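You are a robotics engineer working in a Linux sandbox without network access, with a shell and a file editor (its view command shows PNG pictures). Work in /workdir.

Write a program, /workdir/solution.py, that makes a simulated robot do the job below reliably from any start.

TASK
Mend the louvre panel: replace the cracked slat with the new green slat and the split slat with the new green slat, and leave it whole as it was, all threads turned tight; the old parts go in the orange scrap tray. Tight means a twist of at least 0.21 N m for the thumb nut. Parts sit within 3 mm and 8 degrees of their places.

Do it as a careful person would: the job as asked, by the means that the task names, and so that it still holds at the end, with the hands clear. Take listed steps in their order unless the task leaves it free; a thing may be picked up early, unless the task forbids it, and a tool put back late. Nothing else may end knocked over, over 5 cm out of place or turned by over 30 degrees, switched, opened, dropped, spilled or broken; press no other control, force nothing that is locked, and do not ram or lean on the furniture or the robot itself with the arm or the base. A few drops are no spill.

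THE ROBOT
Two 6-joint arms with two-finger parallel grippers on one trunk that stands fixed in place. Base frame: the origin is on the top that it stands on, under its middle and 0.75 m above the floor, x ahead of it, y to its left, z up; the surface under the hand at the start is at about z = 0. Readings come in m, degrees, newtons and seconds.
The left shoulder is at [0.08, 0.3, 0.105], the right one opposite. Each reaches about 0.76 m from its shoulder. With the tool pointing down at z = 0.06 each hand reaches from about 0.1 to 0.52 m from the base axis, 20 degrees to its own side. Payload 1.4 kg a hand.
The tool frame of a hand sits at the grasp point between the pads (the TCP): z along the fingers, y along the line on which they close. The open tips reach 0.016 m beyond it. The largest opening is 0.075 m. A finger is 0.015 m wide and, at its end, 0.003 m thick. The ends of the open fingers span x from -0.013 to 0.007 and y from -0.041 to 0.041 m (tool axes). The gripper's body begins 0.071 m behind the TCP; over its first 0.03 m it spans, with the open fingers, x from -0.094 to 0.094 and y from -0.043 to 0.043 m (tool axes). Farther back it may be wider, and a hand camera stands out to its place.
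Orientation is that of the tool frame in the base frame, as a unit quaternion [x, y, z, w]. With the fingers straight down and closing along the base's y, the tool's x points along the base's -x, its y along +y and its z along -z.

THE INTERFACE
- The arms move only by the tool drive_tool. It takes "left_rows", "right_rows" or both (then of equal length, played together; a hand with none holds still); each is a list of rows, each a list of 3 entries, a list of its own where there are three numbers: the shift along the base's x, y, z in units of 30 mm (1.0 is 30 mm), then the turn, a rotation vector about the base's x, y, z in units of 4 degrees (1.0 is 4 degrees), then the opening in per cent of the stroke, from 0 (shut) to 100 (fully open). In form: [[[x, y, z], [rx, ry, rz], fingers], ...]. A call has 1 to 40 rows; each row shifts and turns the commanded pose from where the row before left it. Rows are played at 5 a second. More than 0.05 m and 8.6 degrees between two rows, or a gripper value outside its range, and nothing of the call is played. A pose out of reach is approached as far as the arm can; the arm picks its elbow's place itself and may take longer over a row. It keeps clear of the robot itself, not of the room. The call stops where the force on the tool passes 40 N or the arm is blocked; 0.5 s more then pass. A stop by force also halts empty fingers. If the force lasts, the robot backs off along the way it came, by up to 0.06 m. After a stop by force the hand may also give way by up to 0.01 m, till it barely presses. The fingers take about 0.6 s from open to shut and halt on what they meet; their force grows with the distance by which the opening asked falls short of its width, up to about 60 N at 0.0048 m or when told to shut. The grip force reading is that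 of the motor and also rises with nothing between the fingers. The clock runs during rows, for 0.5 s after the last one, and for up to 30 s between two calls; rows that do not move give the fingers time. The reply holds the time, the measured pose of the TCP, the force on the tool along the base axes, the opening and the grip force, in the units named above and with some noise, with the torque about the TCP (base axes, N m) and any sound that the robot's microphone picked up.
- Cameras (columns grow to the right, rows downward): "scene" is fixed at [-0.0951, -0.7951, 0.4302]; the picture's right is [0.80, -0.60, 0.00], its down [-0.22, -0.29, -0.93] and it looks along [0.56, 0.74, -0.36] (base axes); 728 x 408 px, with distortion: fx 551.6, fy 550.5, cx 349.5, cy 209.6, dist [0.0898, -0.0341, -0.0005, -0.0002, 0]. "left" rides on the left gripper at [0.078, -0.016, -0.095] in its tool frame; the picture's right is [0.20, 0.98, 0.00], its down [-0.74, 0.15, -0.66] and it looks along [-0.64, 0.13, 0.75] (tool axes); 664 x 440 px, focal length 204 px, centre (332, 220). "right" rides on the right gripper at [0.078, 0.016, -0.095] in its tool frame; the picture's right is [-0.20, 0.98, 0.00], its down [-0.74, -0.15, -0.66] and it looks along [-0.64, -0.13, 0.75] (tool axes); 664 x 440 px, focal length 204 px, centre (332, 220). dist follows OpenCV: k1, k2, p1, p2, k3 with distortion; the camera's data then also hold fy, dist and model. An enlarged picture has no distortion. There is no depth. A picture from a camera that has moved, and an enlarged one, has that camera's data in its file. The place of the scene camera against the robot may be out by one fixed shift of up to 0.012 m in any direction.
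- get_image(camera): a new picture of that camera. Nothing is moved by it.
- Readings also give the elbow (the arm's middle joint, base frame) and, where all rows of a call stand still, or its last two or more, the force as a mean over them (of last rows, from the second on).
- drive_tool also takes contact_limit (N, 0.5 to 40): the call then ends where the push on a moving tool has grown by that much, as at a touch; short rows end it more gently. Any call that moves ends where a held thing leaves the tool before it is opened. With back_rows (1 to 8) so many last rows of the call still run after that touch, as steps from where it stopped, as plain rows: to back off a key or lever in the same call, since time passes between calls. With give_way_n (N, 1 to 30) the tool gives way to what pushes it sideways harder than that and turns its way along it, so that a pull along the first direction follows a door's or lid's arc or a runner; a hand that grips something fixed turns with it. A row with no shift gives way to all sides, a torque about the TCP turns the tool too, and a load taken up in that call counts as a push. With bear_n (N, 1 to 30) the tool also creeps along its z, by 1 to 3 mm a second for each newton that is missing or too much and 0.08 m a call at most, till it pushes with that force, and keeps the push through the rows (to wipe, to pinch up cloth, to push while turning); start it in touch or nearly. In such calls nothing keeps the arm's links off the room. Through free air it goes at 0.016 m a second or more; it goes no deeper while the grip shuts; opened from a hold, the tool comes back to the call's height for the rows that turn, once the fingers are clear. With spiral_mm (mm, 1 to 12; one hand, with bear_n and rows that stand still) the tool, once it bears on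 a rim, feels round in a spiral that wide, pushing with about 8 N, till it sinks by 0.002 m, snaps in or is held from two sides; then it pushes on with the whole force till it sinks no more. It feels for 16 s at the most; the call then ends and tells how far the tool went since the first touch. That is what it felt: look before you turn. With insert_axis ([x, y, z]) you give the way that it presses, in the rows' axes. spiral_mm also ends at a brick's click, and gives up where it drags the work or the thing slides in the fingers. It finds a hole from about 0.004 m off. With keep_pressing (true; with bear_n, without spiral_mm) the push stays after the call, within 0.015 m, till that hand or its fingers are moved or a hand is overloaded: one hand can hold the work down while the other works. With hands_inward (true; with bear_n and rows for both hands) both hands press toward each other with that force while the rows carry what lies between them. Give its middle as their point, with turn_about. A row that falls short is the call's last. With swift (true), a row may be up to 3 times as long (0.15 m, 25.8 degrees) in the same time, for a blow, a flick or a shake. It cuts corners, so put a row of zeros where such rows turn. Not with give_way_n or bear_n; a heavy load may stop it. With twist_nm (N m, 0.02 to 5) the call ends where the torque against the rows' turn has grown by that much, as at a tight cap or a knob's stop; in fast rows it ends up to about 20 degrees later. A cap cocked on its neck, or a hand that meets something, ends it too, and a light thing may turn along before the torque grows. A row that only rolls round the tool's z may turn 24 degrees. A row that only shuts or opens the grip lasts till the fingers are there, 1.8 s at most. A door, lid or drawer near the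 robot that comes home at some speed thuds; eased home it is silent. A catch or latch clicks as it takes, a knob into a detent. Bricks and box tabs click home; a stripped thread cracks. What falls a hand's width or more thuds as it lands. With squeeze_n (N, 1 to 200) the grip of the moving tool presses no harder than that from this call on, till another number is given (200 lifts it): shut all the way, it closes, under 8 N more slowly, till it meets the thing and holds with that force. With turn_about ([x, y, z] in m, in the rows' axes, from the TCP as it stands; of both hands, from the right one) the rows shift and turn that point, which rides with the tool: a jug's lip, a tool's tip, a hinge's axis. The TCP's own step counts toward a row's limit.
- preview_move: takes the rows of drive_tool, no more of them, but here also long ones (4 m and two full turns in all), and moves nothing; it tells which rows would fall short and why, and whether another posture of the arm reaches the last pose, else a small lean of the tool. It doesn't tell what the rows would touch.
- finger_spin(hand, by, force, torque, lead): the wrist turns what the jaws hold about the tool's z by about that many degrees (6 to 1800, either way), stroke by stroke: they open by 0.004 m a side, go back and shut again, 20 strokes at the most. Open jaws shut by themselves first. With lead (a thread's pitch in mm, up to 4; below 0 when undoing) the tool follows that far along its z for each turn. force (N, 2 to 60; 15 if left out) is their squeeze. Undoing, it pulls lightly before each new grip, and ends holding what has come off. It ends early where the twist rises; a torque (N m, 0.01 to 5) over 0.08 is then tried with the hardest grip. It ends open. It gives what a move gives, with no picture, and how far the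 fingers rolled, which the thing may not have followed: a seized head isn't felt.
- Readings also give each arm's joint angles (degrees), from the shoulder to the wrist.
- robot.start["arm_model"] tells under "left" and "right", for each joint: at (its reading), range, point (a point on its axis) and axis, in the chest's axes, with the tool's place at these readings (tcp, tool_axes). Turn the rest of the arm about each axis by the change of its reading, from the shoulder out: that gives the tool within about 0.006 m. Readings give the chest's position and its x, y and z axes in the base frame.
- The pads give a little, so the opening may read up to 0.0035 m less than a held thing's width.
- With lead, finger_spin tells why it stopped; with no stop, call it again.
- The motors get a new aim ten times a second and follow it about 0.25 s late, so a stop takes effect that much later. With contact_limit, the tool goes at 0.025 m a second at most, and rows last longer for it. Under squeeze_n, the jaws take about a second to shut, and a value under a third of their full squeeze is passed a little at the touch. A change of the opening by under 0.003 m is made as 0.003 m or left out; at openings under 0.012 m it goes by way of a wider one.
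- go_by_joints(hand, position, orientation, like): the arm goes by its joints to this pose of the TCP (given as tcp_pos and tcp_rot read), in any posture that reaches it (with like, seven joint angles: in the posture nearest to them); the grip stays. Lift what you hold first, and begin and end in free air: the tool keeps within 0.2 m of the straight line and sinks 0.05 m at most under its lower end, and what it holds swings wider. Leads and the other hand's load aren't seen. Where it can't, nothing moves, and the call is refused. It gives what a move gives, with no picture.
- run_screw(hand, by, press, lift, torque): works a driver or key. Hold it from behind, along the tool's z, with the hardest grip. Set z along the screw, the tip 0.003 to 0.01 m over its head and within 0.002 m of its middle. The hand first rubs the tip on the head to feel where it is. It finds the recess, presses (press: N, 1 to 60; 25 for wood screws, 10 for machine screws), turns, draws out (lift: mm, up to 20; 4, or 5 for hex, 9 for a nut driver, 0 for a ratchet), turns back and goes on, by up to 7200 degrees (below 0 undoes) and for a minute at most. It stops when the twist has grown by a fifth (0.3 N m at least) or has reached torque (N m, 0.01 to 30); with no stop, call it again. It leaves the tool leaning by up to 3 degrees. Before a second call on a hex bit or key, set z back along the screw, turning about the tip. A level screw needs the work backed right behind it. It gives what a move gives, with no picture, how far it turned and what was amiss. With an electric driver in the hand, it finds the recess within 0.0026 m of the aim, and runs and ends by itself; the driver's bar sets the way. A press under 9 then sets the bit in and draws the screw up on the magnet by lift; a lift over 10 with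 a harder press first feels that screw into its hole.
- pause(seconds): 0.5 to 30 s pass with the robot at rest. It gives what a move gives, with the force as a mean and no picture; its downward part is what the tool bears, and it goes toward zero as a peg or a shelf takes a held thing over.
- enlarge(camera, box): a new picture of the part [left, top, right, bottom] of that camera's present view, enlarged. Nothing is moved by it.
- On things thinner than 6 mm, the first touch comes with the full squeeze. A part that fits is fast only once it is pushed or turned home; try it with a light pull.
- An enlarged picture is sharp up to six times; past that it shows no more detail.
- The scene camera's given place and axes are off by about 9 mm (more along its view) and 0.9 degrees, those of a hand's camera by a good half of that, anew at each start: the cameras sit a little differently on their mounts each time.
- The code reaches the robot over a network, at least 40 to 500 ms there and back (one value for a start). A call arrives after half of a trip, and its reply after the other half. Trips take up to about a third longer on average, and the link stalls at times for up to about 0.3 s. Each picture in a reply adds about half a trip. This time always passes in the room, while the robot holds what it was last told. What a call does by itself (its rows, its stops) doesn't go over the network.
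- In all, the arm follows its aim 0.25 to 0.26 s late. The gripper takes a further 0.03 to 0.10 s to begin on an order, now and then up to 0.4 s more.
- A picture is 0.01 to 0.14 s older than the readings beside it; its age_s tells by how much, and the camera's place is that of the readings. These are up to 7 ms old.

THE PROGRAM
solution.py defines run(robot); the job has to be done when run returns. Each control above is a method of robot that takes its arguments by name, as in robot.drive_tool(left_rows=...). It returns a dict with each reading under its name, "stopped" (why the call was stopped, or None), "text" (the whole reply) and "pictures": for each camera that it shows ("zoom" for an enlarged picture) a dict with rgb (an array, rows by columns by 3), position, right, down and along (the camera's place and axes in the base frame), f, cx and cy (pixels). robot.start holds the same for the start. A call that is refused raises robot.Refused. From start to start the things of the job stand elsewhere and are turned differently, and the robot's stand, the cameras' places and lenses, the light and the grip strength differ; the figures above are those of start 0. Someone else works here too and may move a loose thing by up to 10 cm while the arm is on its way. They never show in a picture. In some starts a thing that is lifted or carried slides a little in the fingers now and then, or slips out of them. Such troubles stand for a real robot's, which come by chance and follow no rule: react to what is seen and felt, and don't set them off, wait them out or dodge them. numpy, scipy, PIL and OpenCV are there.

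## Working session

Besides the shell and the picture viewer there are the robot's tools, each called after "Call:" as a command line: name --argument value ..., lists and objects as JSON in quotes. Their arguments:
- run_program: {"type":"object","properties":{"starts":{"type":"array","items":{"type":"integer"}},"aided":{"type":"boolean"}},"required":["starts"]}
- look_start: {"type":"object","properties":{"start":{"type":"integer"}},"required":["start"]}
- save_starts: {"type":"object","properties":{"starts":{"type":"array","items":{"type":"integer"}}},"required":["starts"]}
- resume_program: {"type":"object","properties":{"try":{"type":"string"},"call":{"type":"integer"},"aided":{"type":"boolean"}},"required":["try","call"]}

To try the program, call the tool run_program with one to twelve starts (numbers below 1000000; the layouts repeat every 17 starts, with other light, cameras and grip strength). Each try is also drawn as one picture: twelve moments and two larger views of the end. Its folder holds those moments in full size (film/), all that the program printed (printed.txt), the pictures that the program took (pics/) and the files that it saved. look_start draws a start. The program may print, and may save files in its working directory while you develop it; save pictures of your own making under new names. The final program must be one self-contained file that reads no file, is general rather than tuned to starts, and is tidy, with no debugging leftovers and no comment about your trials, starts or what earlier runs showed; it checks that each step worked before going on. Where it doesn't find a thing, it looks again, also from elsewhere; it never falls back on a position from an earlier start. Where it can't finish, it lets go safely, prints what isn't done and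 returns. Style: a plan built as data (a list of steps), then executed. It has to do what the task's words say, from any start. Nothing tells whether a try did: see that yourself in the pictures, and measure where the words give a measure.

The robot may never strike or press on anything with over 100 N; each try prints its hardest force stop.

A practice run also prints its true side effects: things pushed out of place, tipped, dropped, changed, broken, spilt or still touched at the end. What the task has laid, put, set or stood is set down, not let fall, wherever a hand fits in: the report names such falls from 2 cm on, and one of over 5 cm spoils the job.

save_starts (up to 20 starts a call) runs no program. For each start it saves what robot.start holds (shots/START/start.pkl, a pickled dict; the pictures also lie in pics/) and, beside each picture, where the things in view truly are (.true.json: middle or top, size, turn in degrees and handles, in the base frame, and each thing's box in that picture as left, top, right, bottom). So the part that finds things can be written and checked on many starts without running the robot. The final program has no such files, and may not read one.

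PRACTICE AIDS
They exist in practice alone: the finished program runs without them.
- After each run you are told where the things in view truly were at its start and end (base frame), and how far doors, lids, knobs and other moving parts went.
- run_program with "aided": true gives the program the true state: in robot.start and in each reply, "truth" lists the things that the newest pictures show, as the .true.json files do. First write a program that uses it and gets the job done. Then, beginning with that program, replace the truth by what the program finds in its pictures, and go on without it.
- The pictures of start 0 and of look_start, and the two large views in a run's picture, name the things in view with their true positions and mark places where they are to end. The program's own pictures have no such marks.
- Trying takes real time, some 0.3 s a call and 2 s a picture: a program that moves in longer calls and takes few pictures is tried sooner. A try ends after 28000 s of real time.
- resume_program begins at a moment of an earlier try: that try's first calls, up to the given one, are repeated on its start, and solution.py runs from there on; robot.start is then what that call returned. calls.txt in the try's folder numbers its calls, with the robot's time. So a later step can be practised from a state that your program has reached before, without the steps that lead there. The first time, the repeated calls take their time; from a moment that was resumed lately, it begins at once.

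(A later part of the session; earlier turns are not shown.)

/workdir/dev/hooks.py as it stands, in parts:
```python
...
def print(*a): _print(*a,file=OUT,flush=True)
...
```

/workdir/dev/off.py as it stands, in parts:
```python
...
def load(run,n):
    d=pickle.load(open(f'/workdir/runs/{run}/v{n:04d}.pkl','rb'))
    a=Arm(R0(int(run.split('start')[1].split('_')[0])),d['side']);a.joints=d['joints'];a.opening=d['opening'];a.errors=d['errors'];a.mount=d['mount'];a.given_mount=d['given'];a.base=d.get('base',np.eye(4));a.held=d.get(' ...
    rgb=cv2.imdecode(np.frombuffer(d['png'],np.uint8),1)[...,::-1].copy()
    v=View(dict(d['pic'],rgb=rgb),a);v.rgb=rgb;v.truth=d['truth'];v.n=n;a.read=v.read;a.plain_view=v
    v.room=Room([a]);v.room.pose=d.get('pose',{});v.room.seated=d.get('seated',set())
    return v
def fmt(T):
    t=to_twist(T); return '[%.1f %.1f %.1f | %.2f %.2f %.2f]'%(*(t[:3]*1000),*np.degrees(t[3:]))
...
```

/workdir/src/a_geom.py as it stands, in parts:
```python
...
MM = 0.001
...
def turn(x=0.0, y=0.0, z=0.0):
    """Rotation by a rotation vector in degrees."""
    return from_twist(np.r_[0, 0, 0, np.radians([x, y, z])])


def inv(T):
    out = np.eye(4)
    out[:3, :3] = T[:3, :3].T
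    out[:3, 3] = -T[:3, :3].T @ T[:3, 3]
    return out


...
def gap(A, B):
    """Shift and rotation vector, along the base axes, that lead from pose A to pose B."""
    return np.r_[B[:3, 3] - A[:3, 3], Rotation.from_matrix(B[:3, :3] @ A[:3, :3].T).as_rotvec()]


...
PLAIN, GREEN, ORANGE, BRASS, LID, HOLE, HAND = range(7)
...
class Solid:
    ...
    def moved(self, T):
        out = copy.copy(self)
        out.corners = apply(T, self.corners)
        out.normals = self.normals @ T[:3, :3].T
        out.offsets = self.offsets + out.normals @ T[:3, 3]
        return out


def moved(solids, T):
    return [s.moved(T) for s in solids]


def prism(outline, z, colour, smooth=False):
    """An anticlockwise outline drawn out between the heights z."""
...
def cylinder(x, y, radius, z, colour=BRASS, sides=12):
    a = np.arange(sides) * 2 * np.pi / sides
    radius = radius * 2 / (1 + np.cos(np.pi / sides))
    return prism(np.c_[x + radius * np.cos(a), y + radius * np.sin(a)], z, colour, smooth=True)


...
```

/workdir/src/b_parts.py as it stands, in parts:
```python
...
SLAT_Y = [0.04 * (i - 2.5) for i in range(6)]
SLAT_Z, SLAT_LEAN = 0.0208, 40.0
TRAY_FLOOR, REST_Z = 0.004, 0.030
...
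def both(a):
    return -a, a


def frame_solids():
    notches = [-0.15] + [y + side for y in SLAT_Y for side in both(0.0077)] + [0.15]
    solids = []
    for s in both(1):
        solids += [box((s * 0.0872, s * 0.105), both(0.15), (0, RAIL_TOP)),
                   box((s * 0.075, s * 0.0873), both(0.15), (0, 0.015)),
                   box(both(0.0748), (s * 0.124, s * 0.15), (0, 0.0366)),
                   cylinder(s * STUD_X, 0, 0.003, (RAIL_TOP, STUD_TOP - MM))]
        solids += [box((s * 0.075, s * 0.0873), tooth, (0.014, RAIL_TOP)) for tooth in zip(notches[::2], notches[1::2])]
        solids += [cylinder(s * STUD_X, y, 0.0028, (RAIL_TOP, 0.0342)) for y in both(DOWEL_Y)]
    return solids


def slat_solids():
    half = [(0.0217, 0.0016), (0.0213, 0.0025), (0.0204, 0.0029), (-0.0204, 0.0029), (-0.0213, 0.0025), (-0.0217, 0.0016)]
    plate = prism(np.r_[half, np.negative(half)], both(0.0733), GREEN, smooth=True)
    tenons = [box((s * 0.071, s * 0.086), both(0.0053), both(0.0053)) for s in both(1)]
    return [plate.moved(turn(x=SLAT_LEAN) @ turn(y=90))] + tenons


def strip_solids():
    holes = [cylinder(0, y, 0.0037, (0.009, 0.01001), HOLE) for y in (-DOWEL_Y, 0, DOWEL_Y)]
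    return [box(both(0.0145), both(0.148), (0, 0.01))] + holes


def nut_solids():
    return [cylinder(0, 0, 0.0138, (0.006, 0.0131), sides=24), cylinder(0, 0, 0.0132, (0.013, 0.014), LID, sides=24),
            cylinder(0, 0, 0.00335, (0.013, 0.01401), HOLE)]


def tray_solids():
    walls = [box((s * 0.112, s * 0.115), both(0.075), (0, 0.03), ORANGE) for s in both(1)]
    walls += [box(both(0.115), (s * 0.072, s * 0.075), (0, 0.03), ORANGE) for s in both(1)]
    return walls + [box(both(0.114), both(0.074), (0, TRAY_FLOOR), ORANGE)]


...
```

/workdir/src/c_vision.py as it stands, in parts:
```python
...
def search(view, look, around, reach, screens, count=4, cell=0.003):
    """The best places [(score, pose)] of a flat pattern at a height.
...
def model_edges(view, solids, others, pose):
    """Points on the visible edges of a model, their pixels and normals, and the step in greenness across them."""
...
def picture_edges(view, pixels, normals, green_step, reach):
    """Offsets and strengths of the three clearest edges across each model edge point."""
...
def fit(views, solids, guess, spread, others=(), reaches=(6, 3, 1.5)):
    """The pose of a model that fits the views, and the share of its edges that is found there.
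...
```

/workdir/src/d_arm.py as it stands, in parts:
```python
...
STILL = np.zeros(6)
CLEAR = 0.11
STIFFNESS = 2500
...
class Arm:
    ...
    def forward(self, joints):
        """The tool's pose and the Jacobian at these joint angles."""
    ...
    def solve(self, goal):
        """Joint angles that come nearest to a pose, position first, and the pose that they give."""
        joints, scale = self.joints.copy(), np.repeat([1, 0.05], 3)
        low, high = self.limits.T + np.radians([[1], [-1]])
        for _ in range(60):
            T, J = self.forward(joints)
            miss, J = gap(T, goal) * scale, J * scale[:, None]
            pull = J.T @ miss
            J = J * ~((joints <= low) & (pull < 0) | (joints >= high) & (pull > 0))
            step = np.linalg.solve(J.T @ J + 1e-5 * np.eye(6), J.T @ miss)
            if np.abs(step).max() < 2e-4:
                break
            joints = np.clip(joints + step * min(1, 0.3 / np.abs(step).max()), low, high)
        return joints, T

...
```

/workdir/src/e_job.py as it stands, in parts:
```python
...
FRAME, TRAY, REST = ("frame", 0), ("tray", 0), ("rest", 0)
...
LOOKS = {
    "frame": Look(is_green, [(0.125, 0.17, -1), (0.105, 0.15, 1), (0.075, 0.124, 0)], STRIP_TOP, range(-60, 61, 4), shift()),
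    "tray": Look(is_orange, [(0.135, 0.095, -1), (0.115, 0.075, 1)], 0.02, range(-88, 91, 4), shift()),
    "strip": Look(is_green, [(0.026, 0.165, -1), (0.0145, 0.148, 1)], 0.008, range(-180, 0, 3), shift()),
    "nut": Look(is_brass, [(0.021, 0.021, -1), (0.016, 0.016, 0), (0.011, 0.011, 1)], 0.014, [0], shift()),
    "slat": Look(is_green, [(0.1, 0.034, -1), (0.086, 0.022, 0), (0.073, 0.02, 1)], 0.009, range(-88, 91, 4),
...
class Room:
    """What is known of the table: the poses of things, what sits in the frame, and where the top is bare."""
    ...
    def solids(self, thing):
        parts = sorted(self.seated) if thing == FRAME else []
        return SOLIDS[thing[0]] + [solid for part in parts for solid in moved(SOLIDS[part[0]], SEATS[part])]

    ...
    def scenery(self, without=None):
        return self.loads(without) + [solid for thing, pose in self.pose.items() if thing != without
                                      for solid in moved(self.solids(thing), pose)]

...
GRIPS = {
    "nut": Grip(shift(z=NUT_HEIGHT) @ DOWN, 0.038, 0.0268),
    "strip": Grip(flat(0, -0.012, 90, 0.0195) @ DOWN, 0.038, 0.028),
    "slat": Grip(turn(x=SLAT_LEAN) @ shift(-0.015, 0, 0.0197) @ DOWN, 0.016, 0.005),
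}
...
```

View /workdir/tmp/a.png

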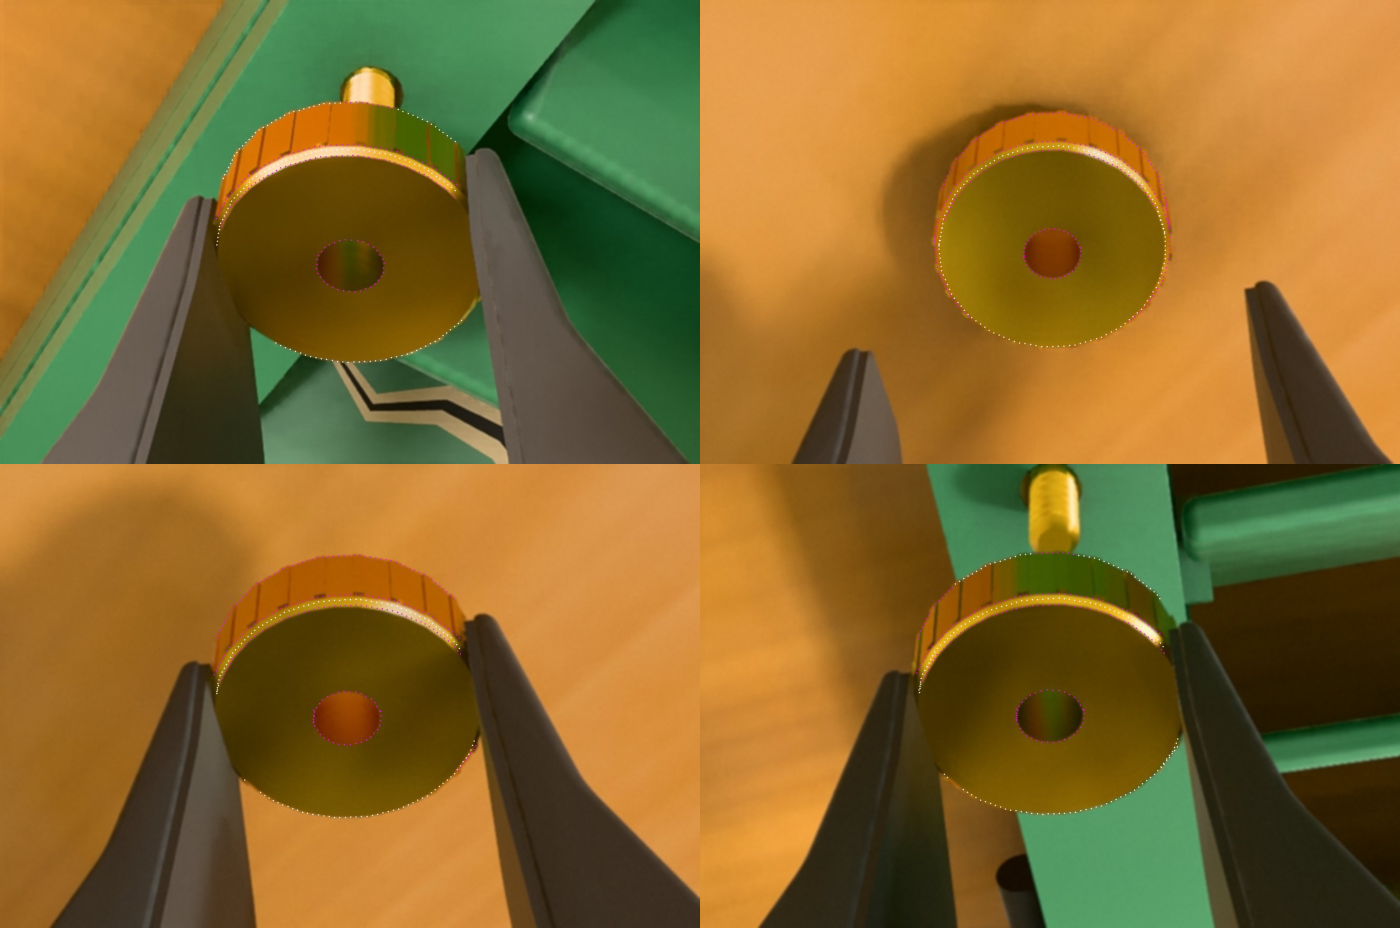

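```bash
cd /workdir && cp -r src tmp/src_v2 && cat > dev/t14.py <<'E'
exec(open('dev/off.py').read())
def slat(tw=6,c=.75,te=86,pw=22,pt=3,pl=73,r=1.5):
    cc=[(pw-r+r*np.cos(t),pt-r+r*np.sin(t)) for t in np.radians([0,45,90])]
    half=np.array(cc+[(-x,y) for x,y in cc[::-1]])*MM
    plate=prism(np.r_[half,-half],both(pl*MM),GREEN,smooth=True)
    h=np.array([(tw,tw-c),(tw-c,tw),(c-tw,tw),(-tw,tw-c)])*MM
    return [plate.moved(turn(x=SLAT_LEAN)@turn(y=90))]+[prism(np.r_[h,-h],(s*.071,s*te*MM),GREEN,smooth=True).moved(turn(y=90)) for s in both(1)]
V=[load(r,n) for r,n in (('013_start2',332),('013_start7',289),('013_start7',419),('013_start2',418),('013_start7',370),('013_start7',503))]
def resid(v,S,pose):
    pts,px,nr,g=model_edges(v,S,[],pose)
    off,st=picture_edges(v,px,nr,g,4)
    k=(st[:,0]>.3)
    return np.sqrt(np.mean(np.minimum(off[k,0]**2,4))),k.sum()
nominal=inv(GRIPS['slat'].tool)
for kw in ({},dict(c=1),dict(c=1,pl=73.3),dict(c=1,r=1),dict(c=1,r=2),dict(c=1.2),dict(c=1,te=86.3)):
    S=moved(slat(**kw),nominal); print(kw)
    for v in V:
        pose,share=fit([v],S,v.tool,(5,1,4,.5,2,.5))
        pose,share=fit([v],S,pose,(5,1,4,.5,2,.5))
        print('   ',v.n,fmt(v.arm.in_hand@GRIPS['slat'].tool),fmt(inv(v.tool)@pose),'%.2f px n=%d'%resid(v,S,pose))
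V=[]
for run in ['013_start2','013_start7']:
    for f in sorted(glob.glob(f'runs/{run}/v*.pkl')):
        d=pickle.load(open(f,'rb'))
        if d.get('held') and d['held'][0]=='nut' and d['pic']['f']>250: V.append(load(run,int(f[-8:-4])))
def nut(R=14,r=13.3,h=3.4,z0=6,z1=13.1):
    return [cylinder(0,0,R*MM,(z0*MM,z1*MM),sides=24),cylinder(0,0,r*MM,(.013,.014),LID,sides=24),cylinder(0,0,h*MM,(.013,.01401),HOLE)]
nominal=inv(GRIPS['nut'].tool)
for kw in ({},dict(R=14.1,r=13.5),dict(R=14.1,r=13.5,z0=5.5),dict(R=14.1,r=13.5,z0=6.5),dict(R=14.3,r=13.5),dict(R=14.1,r=13.5,h=3.5),dict(R=14.1,r=13.5,h=3.3),dict(R=14.1,r=13.5,z1=13.5)):
    S=moved(nut(**kw),nominal); print(kw)
    for v in V:
        pose,share=fit([v],S,v.tool,(5,.7,4,.3,.3,.1),v.room.scenery(v.arm.held))
        pose,share=fit([v],S,pose,(5,.7,4,.1,.1,.1),v.room.scenery(v.arm.held))
        print('   ',v.n,fmt(v.arm.in_hand@GRIPS['nut'].tool),fmt(inv(v.tool)@pose),'%.2f'%share,'%.2f px n=%d'%resid(v,S,pose))
E
python3 dev/t14.py
```

```text
{}
    332 [0.5 0.0 0.1 | -0.00 0.02 0.00] [-0.1 -0.2 0.7 | 0.58 0.28 0.24] 0.49 px n=167
    289 [0.7 0.0 0.3 | -0.00 0.08 -0.00] [-0.5 -0.4 2.5 | 0.23 1.14 0.28] 0.72 px n=126
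    419 [-1.0 0.0 0.5 | -0.00 -0.17 -0.00] [-2.2 -0.4 3.4 | 0.03 0.55 0.18] 0.70 px n=128
    418 [-0.0 -0.4 -0.6 | 0.16 -0.08 0.58] [1.6 -0.2 -2.9 | 0.45 0.38 0.16] 0.66 px n=183
    370 [0.1 -0.3 -0.4 | -0.23 -0.22 0.45] [1.3 -0.4 0.5 | 0.22 0.08 0.17] 1.08 px n=149
    503 [-0.1 -0.2 -0.1 | -0.10 -0.09 0.32] [0.2 -0.4 0.8 | 0.08 0.29 0.12] 0.89 px n=154
{'c': 1}
    332 [0.5 0.0 0.1 | -0.00 0.02 0.00] [0.1 0.1 -0.4 | 0.74 0.03 0.19] 0.45 px n=167
    289 [0.7 0.0 0.3 | -0.00 0.08 -0.00] [-0.2 -0.2 1.2 | 0.38 0.73 0.21] 0.63 px n=127
    419 [-1.0 0.0 0.5 | -0.00 -0.17 -0.00] [-1.9 -0.2 2.1 | 0.17 0.20 0.13] 0.68 px n=128
    418 [-0.0 -0.4 -0.6 | 0.16 -0.08 0.58] [1.7 0.0 -3.9 | 0.62 0.17 0.12] 0.61 px n=181
    370 [0.1 -0.3 -0.4 | -0.23 -0.22 0.45] [1.7 -0.2 -1.2 | 0.44 -0.54 0.10] 0.94 px n=147
    503 [-0.1 -0.2 -0.1 | -0.10 -0.09 0.32] [0.4 -0.2 -0.3 | 0.26 -0.03 0.05] 0.80 px n=151
{'c': 1, 'pl': 73.3}
    332 [0.5 0.0 0.1 | -0.00 0.02 0.00] [-0.1 0.0 -0.1 | 0.76 0.49 0.29] 0.56 px n=165
    289 [0.7 0.0 0.3 | -0.00 0.08 -0.00] [-0.4 -0.3 1.7 | 0.42 1.23 0.32] 0.71 px n=125
    419 [-1.0 0.0 0.5 | -0.00 -0.17 -0.00] [-2.1 -0.3 2.5 | 0.24 0.56 0.23] 0.75 px n=123
    418 [-0.0 -0.4 -0.6 | 0.16 -0.08 0.58] [1.6 0.0 -3.7 | 0.63 0.50 0.19] 0.67 px n=182
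    370 [0.1 -0.3 -0.4 | -0.23 -0.22 0.45] [1.7 -0.2 -1.4 | 0.50 -0.72 0.11] 0.98 px n=142
    503 [-0.1 -0.2 -0.1 | -0.10 -0.09 0.32] [0.4 -0.2 -0.3 | 0.33 -0.08 0.10] 0.87 px n=146
{'c': 1, 'r': 1}
    332 [0.5 0.0 0.1 | -0.00 0.02 0.00] [0.1 0.2 -0.4 | 1.01 -0.05 0.14] 0.47 px n=166
    289 [0.7 0.0 0.3 | -0.00 0.08 -0.00] [-0.2 -0.1 1.1 | 0.54 0.62 0.16] 0.65 px n=129
    419 [-1.0 0.0 0.5 | -0.00 -0.17 -0.00] [-1.9 -0.1 2.0 | 0.35 0.08 0.08] 0.66 px n=126
    418 [-0.0 -0.4 -0.6 | 0.16 -0.08 0.58] [1.7 0.1 -3.7 | 0.89 0.13 0.08] 0.66 px n=183
    370 [0.1 -0.3 -0.4 | -0.23 -0.22 0.45] [1.7 -0.1 -1.1 | 0.67 -0.52 0.10] 0.93 px n=145
    503 [-0.1 -0.2 -0.1 | -0.10 -0.09 0.32] [0.4 -0.2 -0.1 | 0.52 -0.01 0.08] 0.82 px n=148
{'c': 1, 'r': 2}
    332 [0.5 0.0 0.1 | -0.00 0.02 0.00] [0.1 -0.0 -0.4 | 0.47 0.14 0.24] 0.51 px n=169
    289 [0.7 0.0 0.3 | -0.00 0.08 -0.00] [-0.3 -0.3 1.3 | 0.22 0.91 0.28] 0.66 px n=129
    419 [-1.0 0.0 0.5 | -0.00 -0.17 -0.00] [-2.0 -0.3 2.3 | -0.01 0.38 0.18] 0.65 px n=129
    418 [-0.0 -0.4 -0.6 | 0.16 -0.08 0.58] [1.7 -0.1 -4.0 | 0.34 0.23 0.17] 0.62 px n=182
    370 [0.1 -0.3 -0.4 | -0.23 -0.22 0.45] [1.5 -0.3 -0.7 | 0.18 -0.08 0.15] 0.98 px n=153
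    503 [-0.1 -0.2 -0.1 | -0.10 -0.09 0.32] [0.3 -0.4 0.2 | 0.01 0.32 0.10] 0.82 px n=156
{'c': 1.2}
    332 [0.5 0.0 0.1 | -0.00 0.02 0.00] [0.2 0.3 -1.2 | 0.86 -0.12 0.17] 0.51 px n=169
    289 [0.7 0.0 0.3 | -0.00 0.08 -0.00] [-0.1 0.0 0.1 | 0.42 0.48 0.14] 0.69 px n=129
    419 [-1.0 0.0 0.5 | -0.00 -0.17 -0.00] [-1.7 -0.0 1.1 | 0.25 -0.05 0.07] 0.74 px n=130
    418 [-0.0 -0.4 -0.6 | 0.16 -0.08 0.58] [1.8 0.2 -4.5 | 0.73 0.04 0.11] 0.61 px n=184
    370 [0.1 -0.3 -0.4 | -0.23 -0.22 0.45] [1.8 -0.0 -2.2 | 0.58 -0.80 0.07] 0.83 px n=140
    503 [-0.1 -0.2 -0.1 | -0.10 -0.09 0.32] [0.5 -0.1 -1.1 | 0.36 -0.21 0.03] 0.76 px n=152
{'c': 1, 'te': 86.3}
    332 [0.5 0.0 0.1 | -0.00 0.02 0.00] [-0.2 -0.2 0.5 | 0.55 -0.22 0.15] 0.50 px n=168
    289 [0.7 0.0 0.3 | -0.00 0.08 -0.00] [-0.4 -0.2 1.7 | 0.25 0.44 0.15] 0.70 px n=128
    419 [-1.0 0.0 0.5 | -0.00 -0.17 -0.00] [-2.1 -0.3 2.5 | 0.03 -0.11 0.05] 0.71 px n=130
    418 [-0.0 -0.4 -0.6 | 0.16 -0.08 0.58] [1.4 -0.2 -3.0 | 0.41 -0.05 0.11] 0.67 px n=181
    370 [0.1 -0.3 -0.4 | -0.23 -0.22 0.45] [1.5 -0.3 -0.5 | 0.27 -0.83 0.04] 0.72 px n=138
    503 [-0.1 -0.2 -0.1 | -0.10 -0.09 0.32] [0.1 -0.4 0.6 | 0.08 -0.17 0.01] 0.74 px n=154
{}
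    101 [-0.2 0.0 0.0 | 0.00 -0.07 0.00] [0.5 0.0 -0.9 | -0.19 0.10 0.02] 0.71 1.38 px n=252
    162 [-0.1 0.0 0.4 | 0.00 -0.02 0.00] [0.0 0.1 -0.3 | -0.20 0.13 0.00] 0.69 1.42 px n=247
    225 [-0.3 0.0 -0.2 | 0.00 -0.22 0.00] [0.1 0.1 -0.6 | -0.11 0.44 0.01] 0.55 1.20 px n=260
    121 [-0.3 0.0 0.4 | 0.00 -0.13 0.00] [1.0 -0.1 -0.3 | -0.12 0.19 -0.00] 0.60 1.23 px n=260
    188 [-0.1 0.0 -0.7 | 0.00 0.20 0.00] [0.7 -0.0 -1.0 | -0.05 0.44 -0.01] 0.64 1.12 px n=280
    654 [0.1 0.0 -0.0 | -0.00 -0.01 -0.00] [0.7 -0.1 0.9 | -0.08 -0.12 0.00] 0.91 1.27 px n=320
    666 [1.4 0.0 0.1 | -0.05 -0.34 0.02] [0.3 -0.1 3.4 | -0.13 0.35 -0.00] 0.64 1.33 px n=272
{'R': 14.1, 'r': 13.5}
    101 [-0.2 0.0 0.0 | 0.00 -0.07 0.00] [-0.1 -0.1 -0.1 | -0.25 0.19 0.01] 0.73 1.55 px n=243
    162 [-0.1 0.0 0.4 | 0.00 -0.02 0.00] [-0.8 -0.1 0.8 | -0.20 0.29 0.00] 0.65 1.51 px n=242
    225 [-0.3 0.0 -0.2 | 0.00 -0.22 0.00] [-0.7 -0.1 0.4 | -0.11 0.57 0.00] 0.59 1.22 px n=253
    121 [-0.3 0.0 0.4 | 0.00 -0.13 0.00] [0.3 -0.3 0.6 | -0.18 0.36 -0.00] 0.64 1.33 px n=268
    188 [-0.1 0.0 -0.7 | 0.00 0.20 0.00] [-0.0 -0.2 -0.1 | -0.12 0.60 -0.00] 0.64 1.17 px n=283
    654 [0.1 0.0 -0.0 | -0.00 -0.01 -0.00] [-0.0 -0.2 1.9 | 0.05 0.03 0.00] 0.98 1.35 px n=325
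    666 [1.4 0.0 0.1 | -0.05 -0.34 0.02] [-0.3 -0.2 4.2 | -0.19 0.45 -0.00] 0.64 1.50 px n=268
{'R': 14.1, 'r': 13.5, 'z0': 5.5}
    101 [-0.2 0.0 0.0 | 0.00 -0.07 0.00] [-0.8 -0.3 0.8 | -0.16 0.19 0.01] 0.71 1.04 px n=242
    162 [-0.1 0.0 0.4 | 0.00 -0.02 0.00] [-1.4 -0.3 1.5 | -0.13 0.14 0.00] 0.67 1.10 px n=242
    225 [-0.3 0.0 -0.2 | 0.00 -0.22 0.00] [-1.2 -0.3 1.2 | -0.08 0.34 0.01] 0.57 0.89 px n=255
    121 [-0.3 0.0 0.4 | 0.00 -0.13 0.00] [-0.2 -0.3 1.3 | -0.10 0.05 -0.00] 0.58 0.99 px n=256
    188 [-0.1 0.0 -0.7 | 0.00 0.20 0.00] [-0.5 -0.3 0.5 | -0.10 0.28 -0.01] 0.63 0.90 px n=277
    654 [0.1 0.0 -0.0 | -0.00 -0.01 -0.00] [-0.7 -0.4 2.7 | -0.17 -0.15 0.00] 0.95 0.97 px n=316
    666 [1.4 0.0 0.1 | -0.05 -0.34 0.02] [-1.0 -0.3 5.0 | -0.18 0.42 0.00] 0.64 0.86 px n=257
{'R': 14.1, 'r': 13.5, 'z0': 6.5}
    101 [-0.2 0.0 0.0 | 0.00 -0.07 0.00] [0.6 0.1 -0.9 | -0.25 0.22 0.00] 0.71 1.53 px n=239
    162 [-0.1 0.0 0.4 | 0.00 -0.02 0.00] [0.2 0.1 -0.4 | -0.27 0.23 -0.00] 0.74 1.55 px n=237
    225 [-0.3 0.0 -0.2 | 0.00 -0.22 0.00] [-0.2 0.2 -0.0 | 0.05 0.39 0.00] 0.56 1.60 px n=249
    121 [-0.3 0.0 0.4 | 0.00 -0.13 0.00] [1.3 -0.2 -0.4 | -0.28 0.06 -0.00] 0.70 1.57 px n=267
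    188 [-0.1 0.0 -0.7 | 0.00 0.20 0.00] [0.6 -0.0 -0.8 | -0.07 0.43 -0.01] 0.66 1.64 px n=284
    654 [0.1 0.0 -0.0 | -0.00 -0.01 -0.00] [0.8 -0.1 1.0 | -0.04 -0.03 0.00] 1.00 1.42 px n=323
    666 [1.4 0.0 0.1 | -0.05 -0.34 0.02] [0.4 -0.1 3.5 | -0.15 0.34 -0.00] 0.64 1.54 px n=269
{'R': 14.3, 'r': 13.5}
    101 [-0.2 0.0 0.0 | 0.00 -0.07 0.00] [-0.7 -0.3 0.7 | -0.18 0.06 0.02] 0.73 1.33 px n=246
    162 [-0.1 0.0 0.4 | 0.00 -0.02 0.00] [-1.2 -0.2 1.3 | -0.14 0.04 0.00] 0.68 1.40 px n=245
    225 [-0.3 0.0 -0.2 | 0.00 -0.22 0.00] [-1.1 -0.2 1.0 | -0.08 0.30 0.01] 0.56 1.26 px n=260
    121 [-0.3 0.0 0.4 | 0.00 -0.13 0.00] [-0.2 -0.4 1.4 | -0.13 0.12 -0.00] 0.57 1.30 px n=270
    188 [-0.1 0.0 -0.7 | 0.00 0.20 0.00] [-0.5 -0.3 0.6 | -0.04 0.29 -0.01] 0.64 1.29 px n=291
    654 [0.1 0.0 -0.0 | -0.00 -0.01 -0.00] [-0.6 -0.3 2.6 | -0.10 -0.19 0.00] 0.98 1.28 px n=328
    666 [1.4 0.0 0.1 | -0.05 -0.34 0.02] [-1.0 -0.3 5.1 | -0.04 0.29 0.00] 0.65 1.27 px n=276
{'R': 14.1, 'r': 13.5, 'h': 3.5}
    101 [-0.2 0.0 0.0 | 0.00 -0.07 0.00] [-0.1 -0.2 -0.0 | -0.30 0.16 0.01] 0.71 1.61 px n=246
    162 [-0.1 0.0 0.4 | 0.00 -0.02 0.00] [-0.8 -0.2 0.8 | -0.23 0.31 0.00] 0.68 1.55 px n=246
    225 [-0.3 0.0 -0.2 | 0.00 -0.22 0.00] [-0.7 -0.1 0.4 | -0.13 0.59 0.00] 0.56 1.26 px n=260
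    121 [-0.3 0.0 0.4 | 0.00 -0.13 0.00] [0.3 -0.3 0.7 | -0.15 0.36 -0.00] 0.63 1.39 px n=273
    188 [-0.1 0.0 -0.7 | 0.00 0.20 0.00] [-0.1 -0.1 -0.1 | -0.13 0.62 -0.00] 0.65 1.24 px n=291
    654 [0.1 0.0 -0.0 | -0.00 -0.01 -0.00] [-0.1 -0.1 1.9 | 0.05 0.07 0.00] 0.98 1.36 px n=327
    666 [1.4 0.0 0.1 | -0.05 -0.34 0.02] [-0.3 -0.2 4.3 | -0.21 0.45 -0.00] 0.64 1.55 px n=268
{'R': 14.1, 'r': 13.5, 'h': 3.3}
    101 [-0.2 0.0 0.0 | 0.00 -0.07 0.00] [-0.0 -0.1 -0.2 | -0.26 0.15 0.01] 0.71 1.56 px n=241
    162 [-0.1 0.0 0.4 | 0.00 -0.02 0.00] [-0.7 -0.1 0.6 | -0.22 0.27 0.00] 0.68 1.56 px n=243
    225 [-0.3 0.0 -0.2 | 0.00 -0.22 0.00] [-0.6 -0.1 0.3 | -0.10 0.57 0.00] 0.56 1.25 px n=253
    121 [-0.3 0.0 0.4 | 0.00 -0.13 0.00] [0.4 -0.3 0.5 | -0.18 0.36 -0.00] 0.63 1.34 px n=268
    188 [-0.1 0.0 -0.7 | 0.00 0.20 0.00] [0.0 -0.2 -0.2 | -0.11 0.62 -0.00] 0.65 1.18 px n=284
    654 [0.1 0.0 -0.0 | -0.00 -0.01 -0.00] [0.0 -0.2 1.8 | 0.02 -0.03 0.00] 0.98 1.39 px n=324
    666 [1.4 0.0 0.1 | -0.05 -0.34 0.02] [-0.3 -0.2 4.2 | -0.20 0.45 -0.00] 0.64 1.49 px n=268
{'R': 14.1, 'r': 13.5, 'z1': 13.5}
    101 [-0.2 0.0 0.0 | 0.00 -0.07 0.00] [-0.3 -0.2 0.2 | -0.15 0.49 0.01] 0.60 1.04 px n=230
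    162 [-0.1 0.0 0.4 | 0.00 -0.02 0.00] [-0.9 -0.1 1.0 | -0.08 0.42 0.00] 0.58 1.07 px n=230
    225 [-0.3 0.0 -0.2 | 0.00 -0.22 0.00] [-0.7 -0.1 0.5 | -0.11 0.53 0.00] 0.74 1.10 px n=267
    121 [-0.3 0.0 0.4 | 0.00 -0.13 0.00] [0.1 -0.3 0.9 | -0.14 0.30 -0.00] 0.57 1.08 px n=277
    188 [-0.1 0.0 -0.7 | 0.00 0.20 0.00] [-0.0 -0.2 0.0 | -0.09 0.51 -0.00] 0.78 1.13 px n=306
    654 [0.1 0.0 -0.0 | -0.00 -0.01 -0.00] [-0.2 -0.3 2.1 | -0.18 0.16 0.00] 1.00 0.91 px n=312
    666 [1.4 0.0 0.1 | -0.05 -0.34 0.02] [-0.7 -0.3 4.8 | 0.06 0.67 0.00] 0.56 0.99 px n=279
```

```bash
cd /workdir && python3 - <<'E'
import re
def sub(f,a,b,n=1):
    s=open(f).read(); assert s.count(a)>=1,(f,a); open(f,'w').write(s.replace(a,b) if n==0 else s.replace(a,b,n))
p='src/b_parts.py'
sub(p,"SLAT_Z, SLAT_LEAN = 0.0208, 40.0","SLAT_Z, SLAT_LEAN = 0.021, 40.0")
sub(p,"both(0.0077)","both(0.0078)")
s=open(p).read()
a=s.index("def slat_solids"); b=s.index("def strip_solids")
s=s[:a]+'''def bar(half_x, half_y, corner, z):
    """A green bar along z with its long edges taken off by the steps in corner."""
    half = [(half_x - dx, half_y - dy) for dx, dy in corner]
    half += [(-x, y) for x, y in half[::-1]]
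    return prism(np.r_[half, np.negative(half)], z, GREEN, smooth=True)


def slat_solids():
    plate = bar(0.022, 0.003, [(0, 0.0018), (0.0005, 0.0005), (0.0018, 0)], both(0.073))
    tenons = [bar(0.006, 0.006, [(0, 0.0011), (0.0011, 0)], (s * 0.071, s * 0.0861)) for s in both(1)]
    return moved([plate], turn(x=SLAT_LEAN) @ turn(y=90)) + moved(tenons, turn(y=90))


'''+s[b:]
a=s.index("def nut_solids"); b=s.index("def tray_solids")
s=s[:a]+'''def nut_solids():
    return [cylinder(0, 0, 0.014, (0.0056, 0.0134), sides=24), cylinder(0, 0, 0.0133, (0.013, 0.014), LID, sides=24),
            cylinder(0, 0, 0.0034, (0.013, 0.01401), HOLE)]


'''+s[b:]
open(p,'w').write(s)
p='src/d_arm.py'
sub(p,"CLEAR = 0.11","CLEAR = 0.095")
sub(p,"""        low, high = self.limits.T + np.radians([[1], [-1]])
        for _ in range(60):""","""        low, high = self.limits.T + np.radians([[1], [-1]])
        T, J = self.forward(joints)
        joints[-1] = (joints[-1] + gap(T, goal)[3:] @ J[3:, -1] + np.pi) % (2 * np.pi) - np.pi
        joints = np.clip(joints, low, high)
        for _ in range(60):""")
E
python3 - <<'E'
exec(open('/workdir/dev/off.py').read())
import time
# first-sight multi-start, on the first views of all runs so far
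for run in sorted(glob.glob('/workdir/runs/01[1-3]_start*')):
    run=run.split('/')[-1]
    n=int(sorted(glob.glob(f'/workdir/runs/{run}/v*.pkl'))[0][-8:-4])
    v=load(run,n); a=v.arm; room=Room([a]); out=[]; t=time.time()
    for e in [(0,0),(4,0),(-4,0),(0,4),(0,-4)]:
        a.errors=np.zeros(12); a.errors[3:5]=np.radians(e)
        c=search(v,LOOKS['frame'],(.34,-.17),.14,[],count=1)
        pose,share=fit([v],room.solids(FRAME),c[0][1],(12,12,12,5,5,5),[],(12,8,4,3,1.5))
        out.append('%.2f/%.2f'%(c[0][0],share))
    print(run,n,*out,'%.1fs'%(time.time()-t))
E
```

```text
011_start11 2 0.56/0.55 0.67/0.54 0.47/0.12 0.54/0.11 0.58/0.54 2.1s
011_start13 2 0.74/0.53 0.75/0.53 0.65/0.52 0.68/0.52 0.74/0.53 2.1s
011_start14 2 0.68/0.54 0.64/0.54 0.61/0.54 0.66/0.53 0.64/0.54 2.0s
011_start2 2 0.66/0.61 0.69/0.61 0.57/0.61 0.57/0.62 0.71/0.62 2.1s
011_start3 2 0.65/0.53 0.69/0.53 0.55/0.53 0.60/0.53 0.68/0.53 2.0s
011_start4 2 0.49/0.64 0.55/0.63 0.44/0.07 0.46/0.14 0.51/0.22 2.0s
011_start6 2 0.70/0.69 0.65/0.67 0.76/0.67 0.73/0.67 0.66/0.10 2.0s
011_start7 2 0.69/0.50 0.72/0.50 0.58/0.51 0.64/0.50 0.70/0.50 2.0s
011_start8 2 0.69/0.59 0.65/0.59 0.70/0.59 0.74/0.59 0.65/0.59 2.0s
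011_start9 2 0.63/0.44 0.66/0.44 0.56/0.44 0.55/0.45 0.69/0.44 2.0s
012_start13 2 0.74/0.53 0.75/0.53 0.65/0.52 0.68/0.52 0.74/0.53 2.3s
012_start2 2 0.66/0.61 0.69/0.61 0.57/0.61 0.57/0.62 0.71/0.62 2.2s
012_start7 2 0.69/0.54 0.72/0.52 0.58/0.52 0.64/0.54 0.70/0.54 2.2s
012_start9 2 0.63/0.44 0.66/0.44 0.56/0.44 0.55/0.45 0.69/0.44 2.0s
013_start12 2 0.72/0.58 0.65/0.55 0.75/0.58 0.73/0.58 0.68/0.58 2.1s
013_start15 2 0.55/0.12 0.64/0.55 0.51/0.12 0.52/0.16 0.61/0.53 2.1s
013_start2 2 0.66/0.61 0.69/0.61 0.57/0.61 0.57/0.62 0.71/0.62 2.0s
013_start7 2 0.69/0.50 0.72/0.50 0.58/0.50 0.64/0.50 0.70/0.49 2.2s
```

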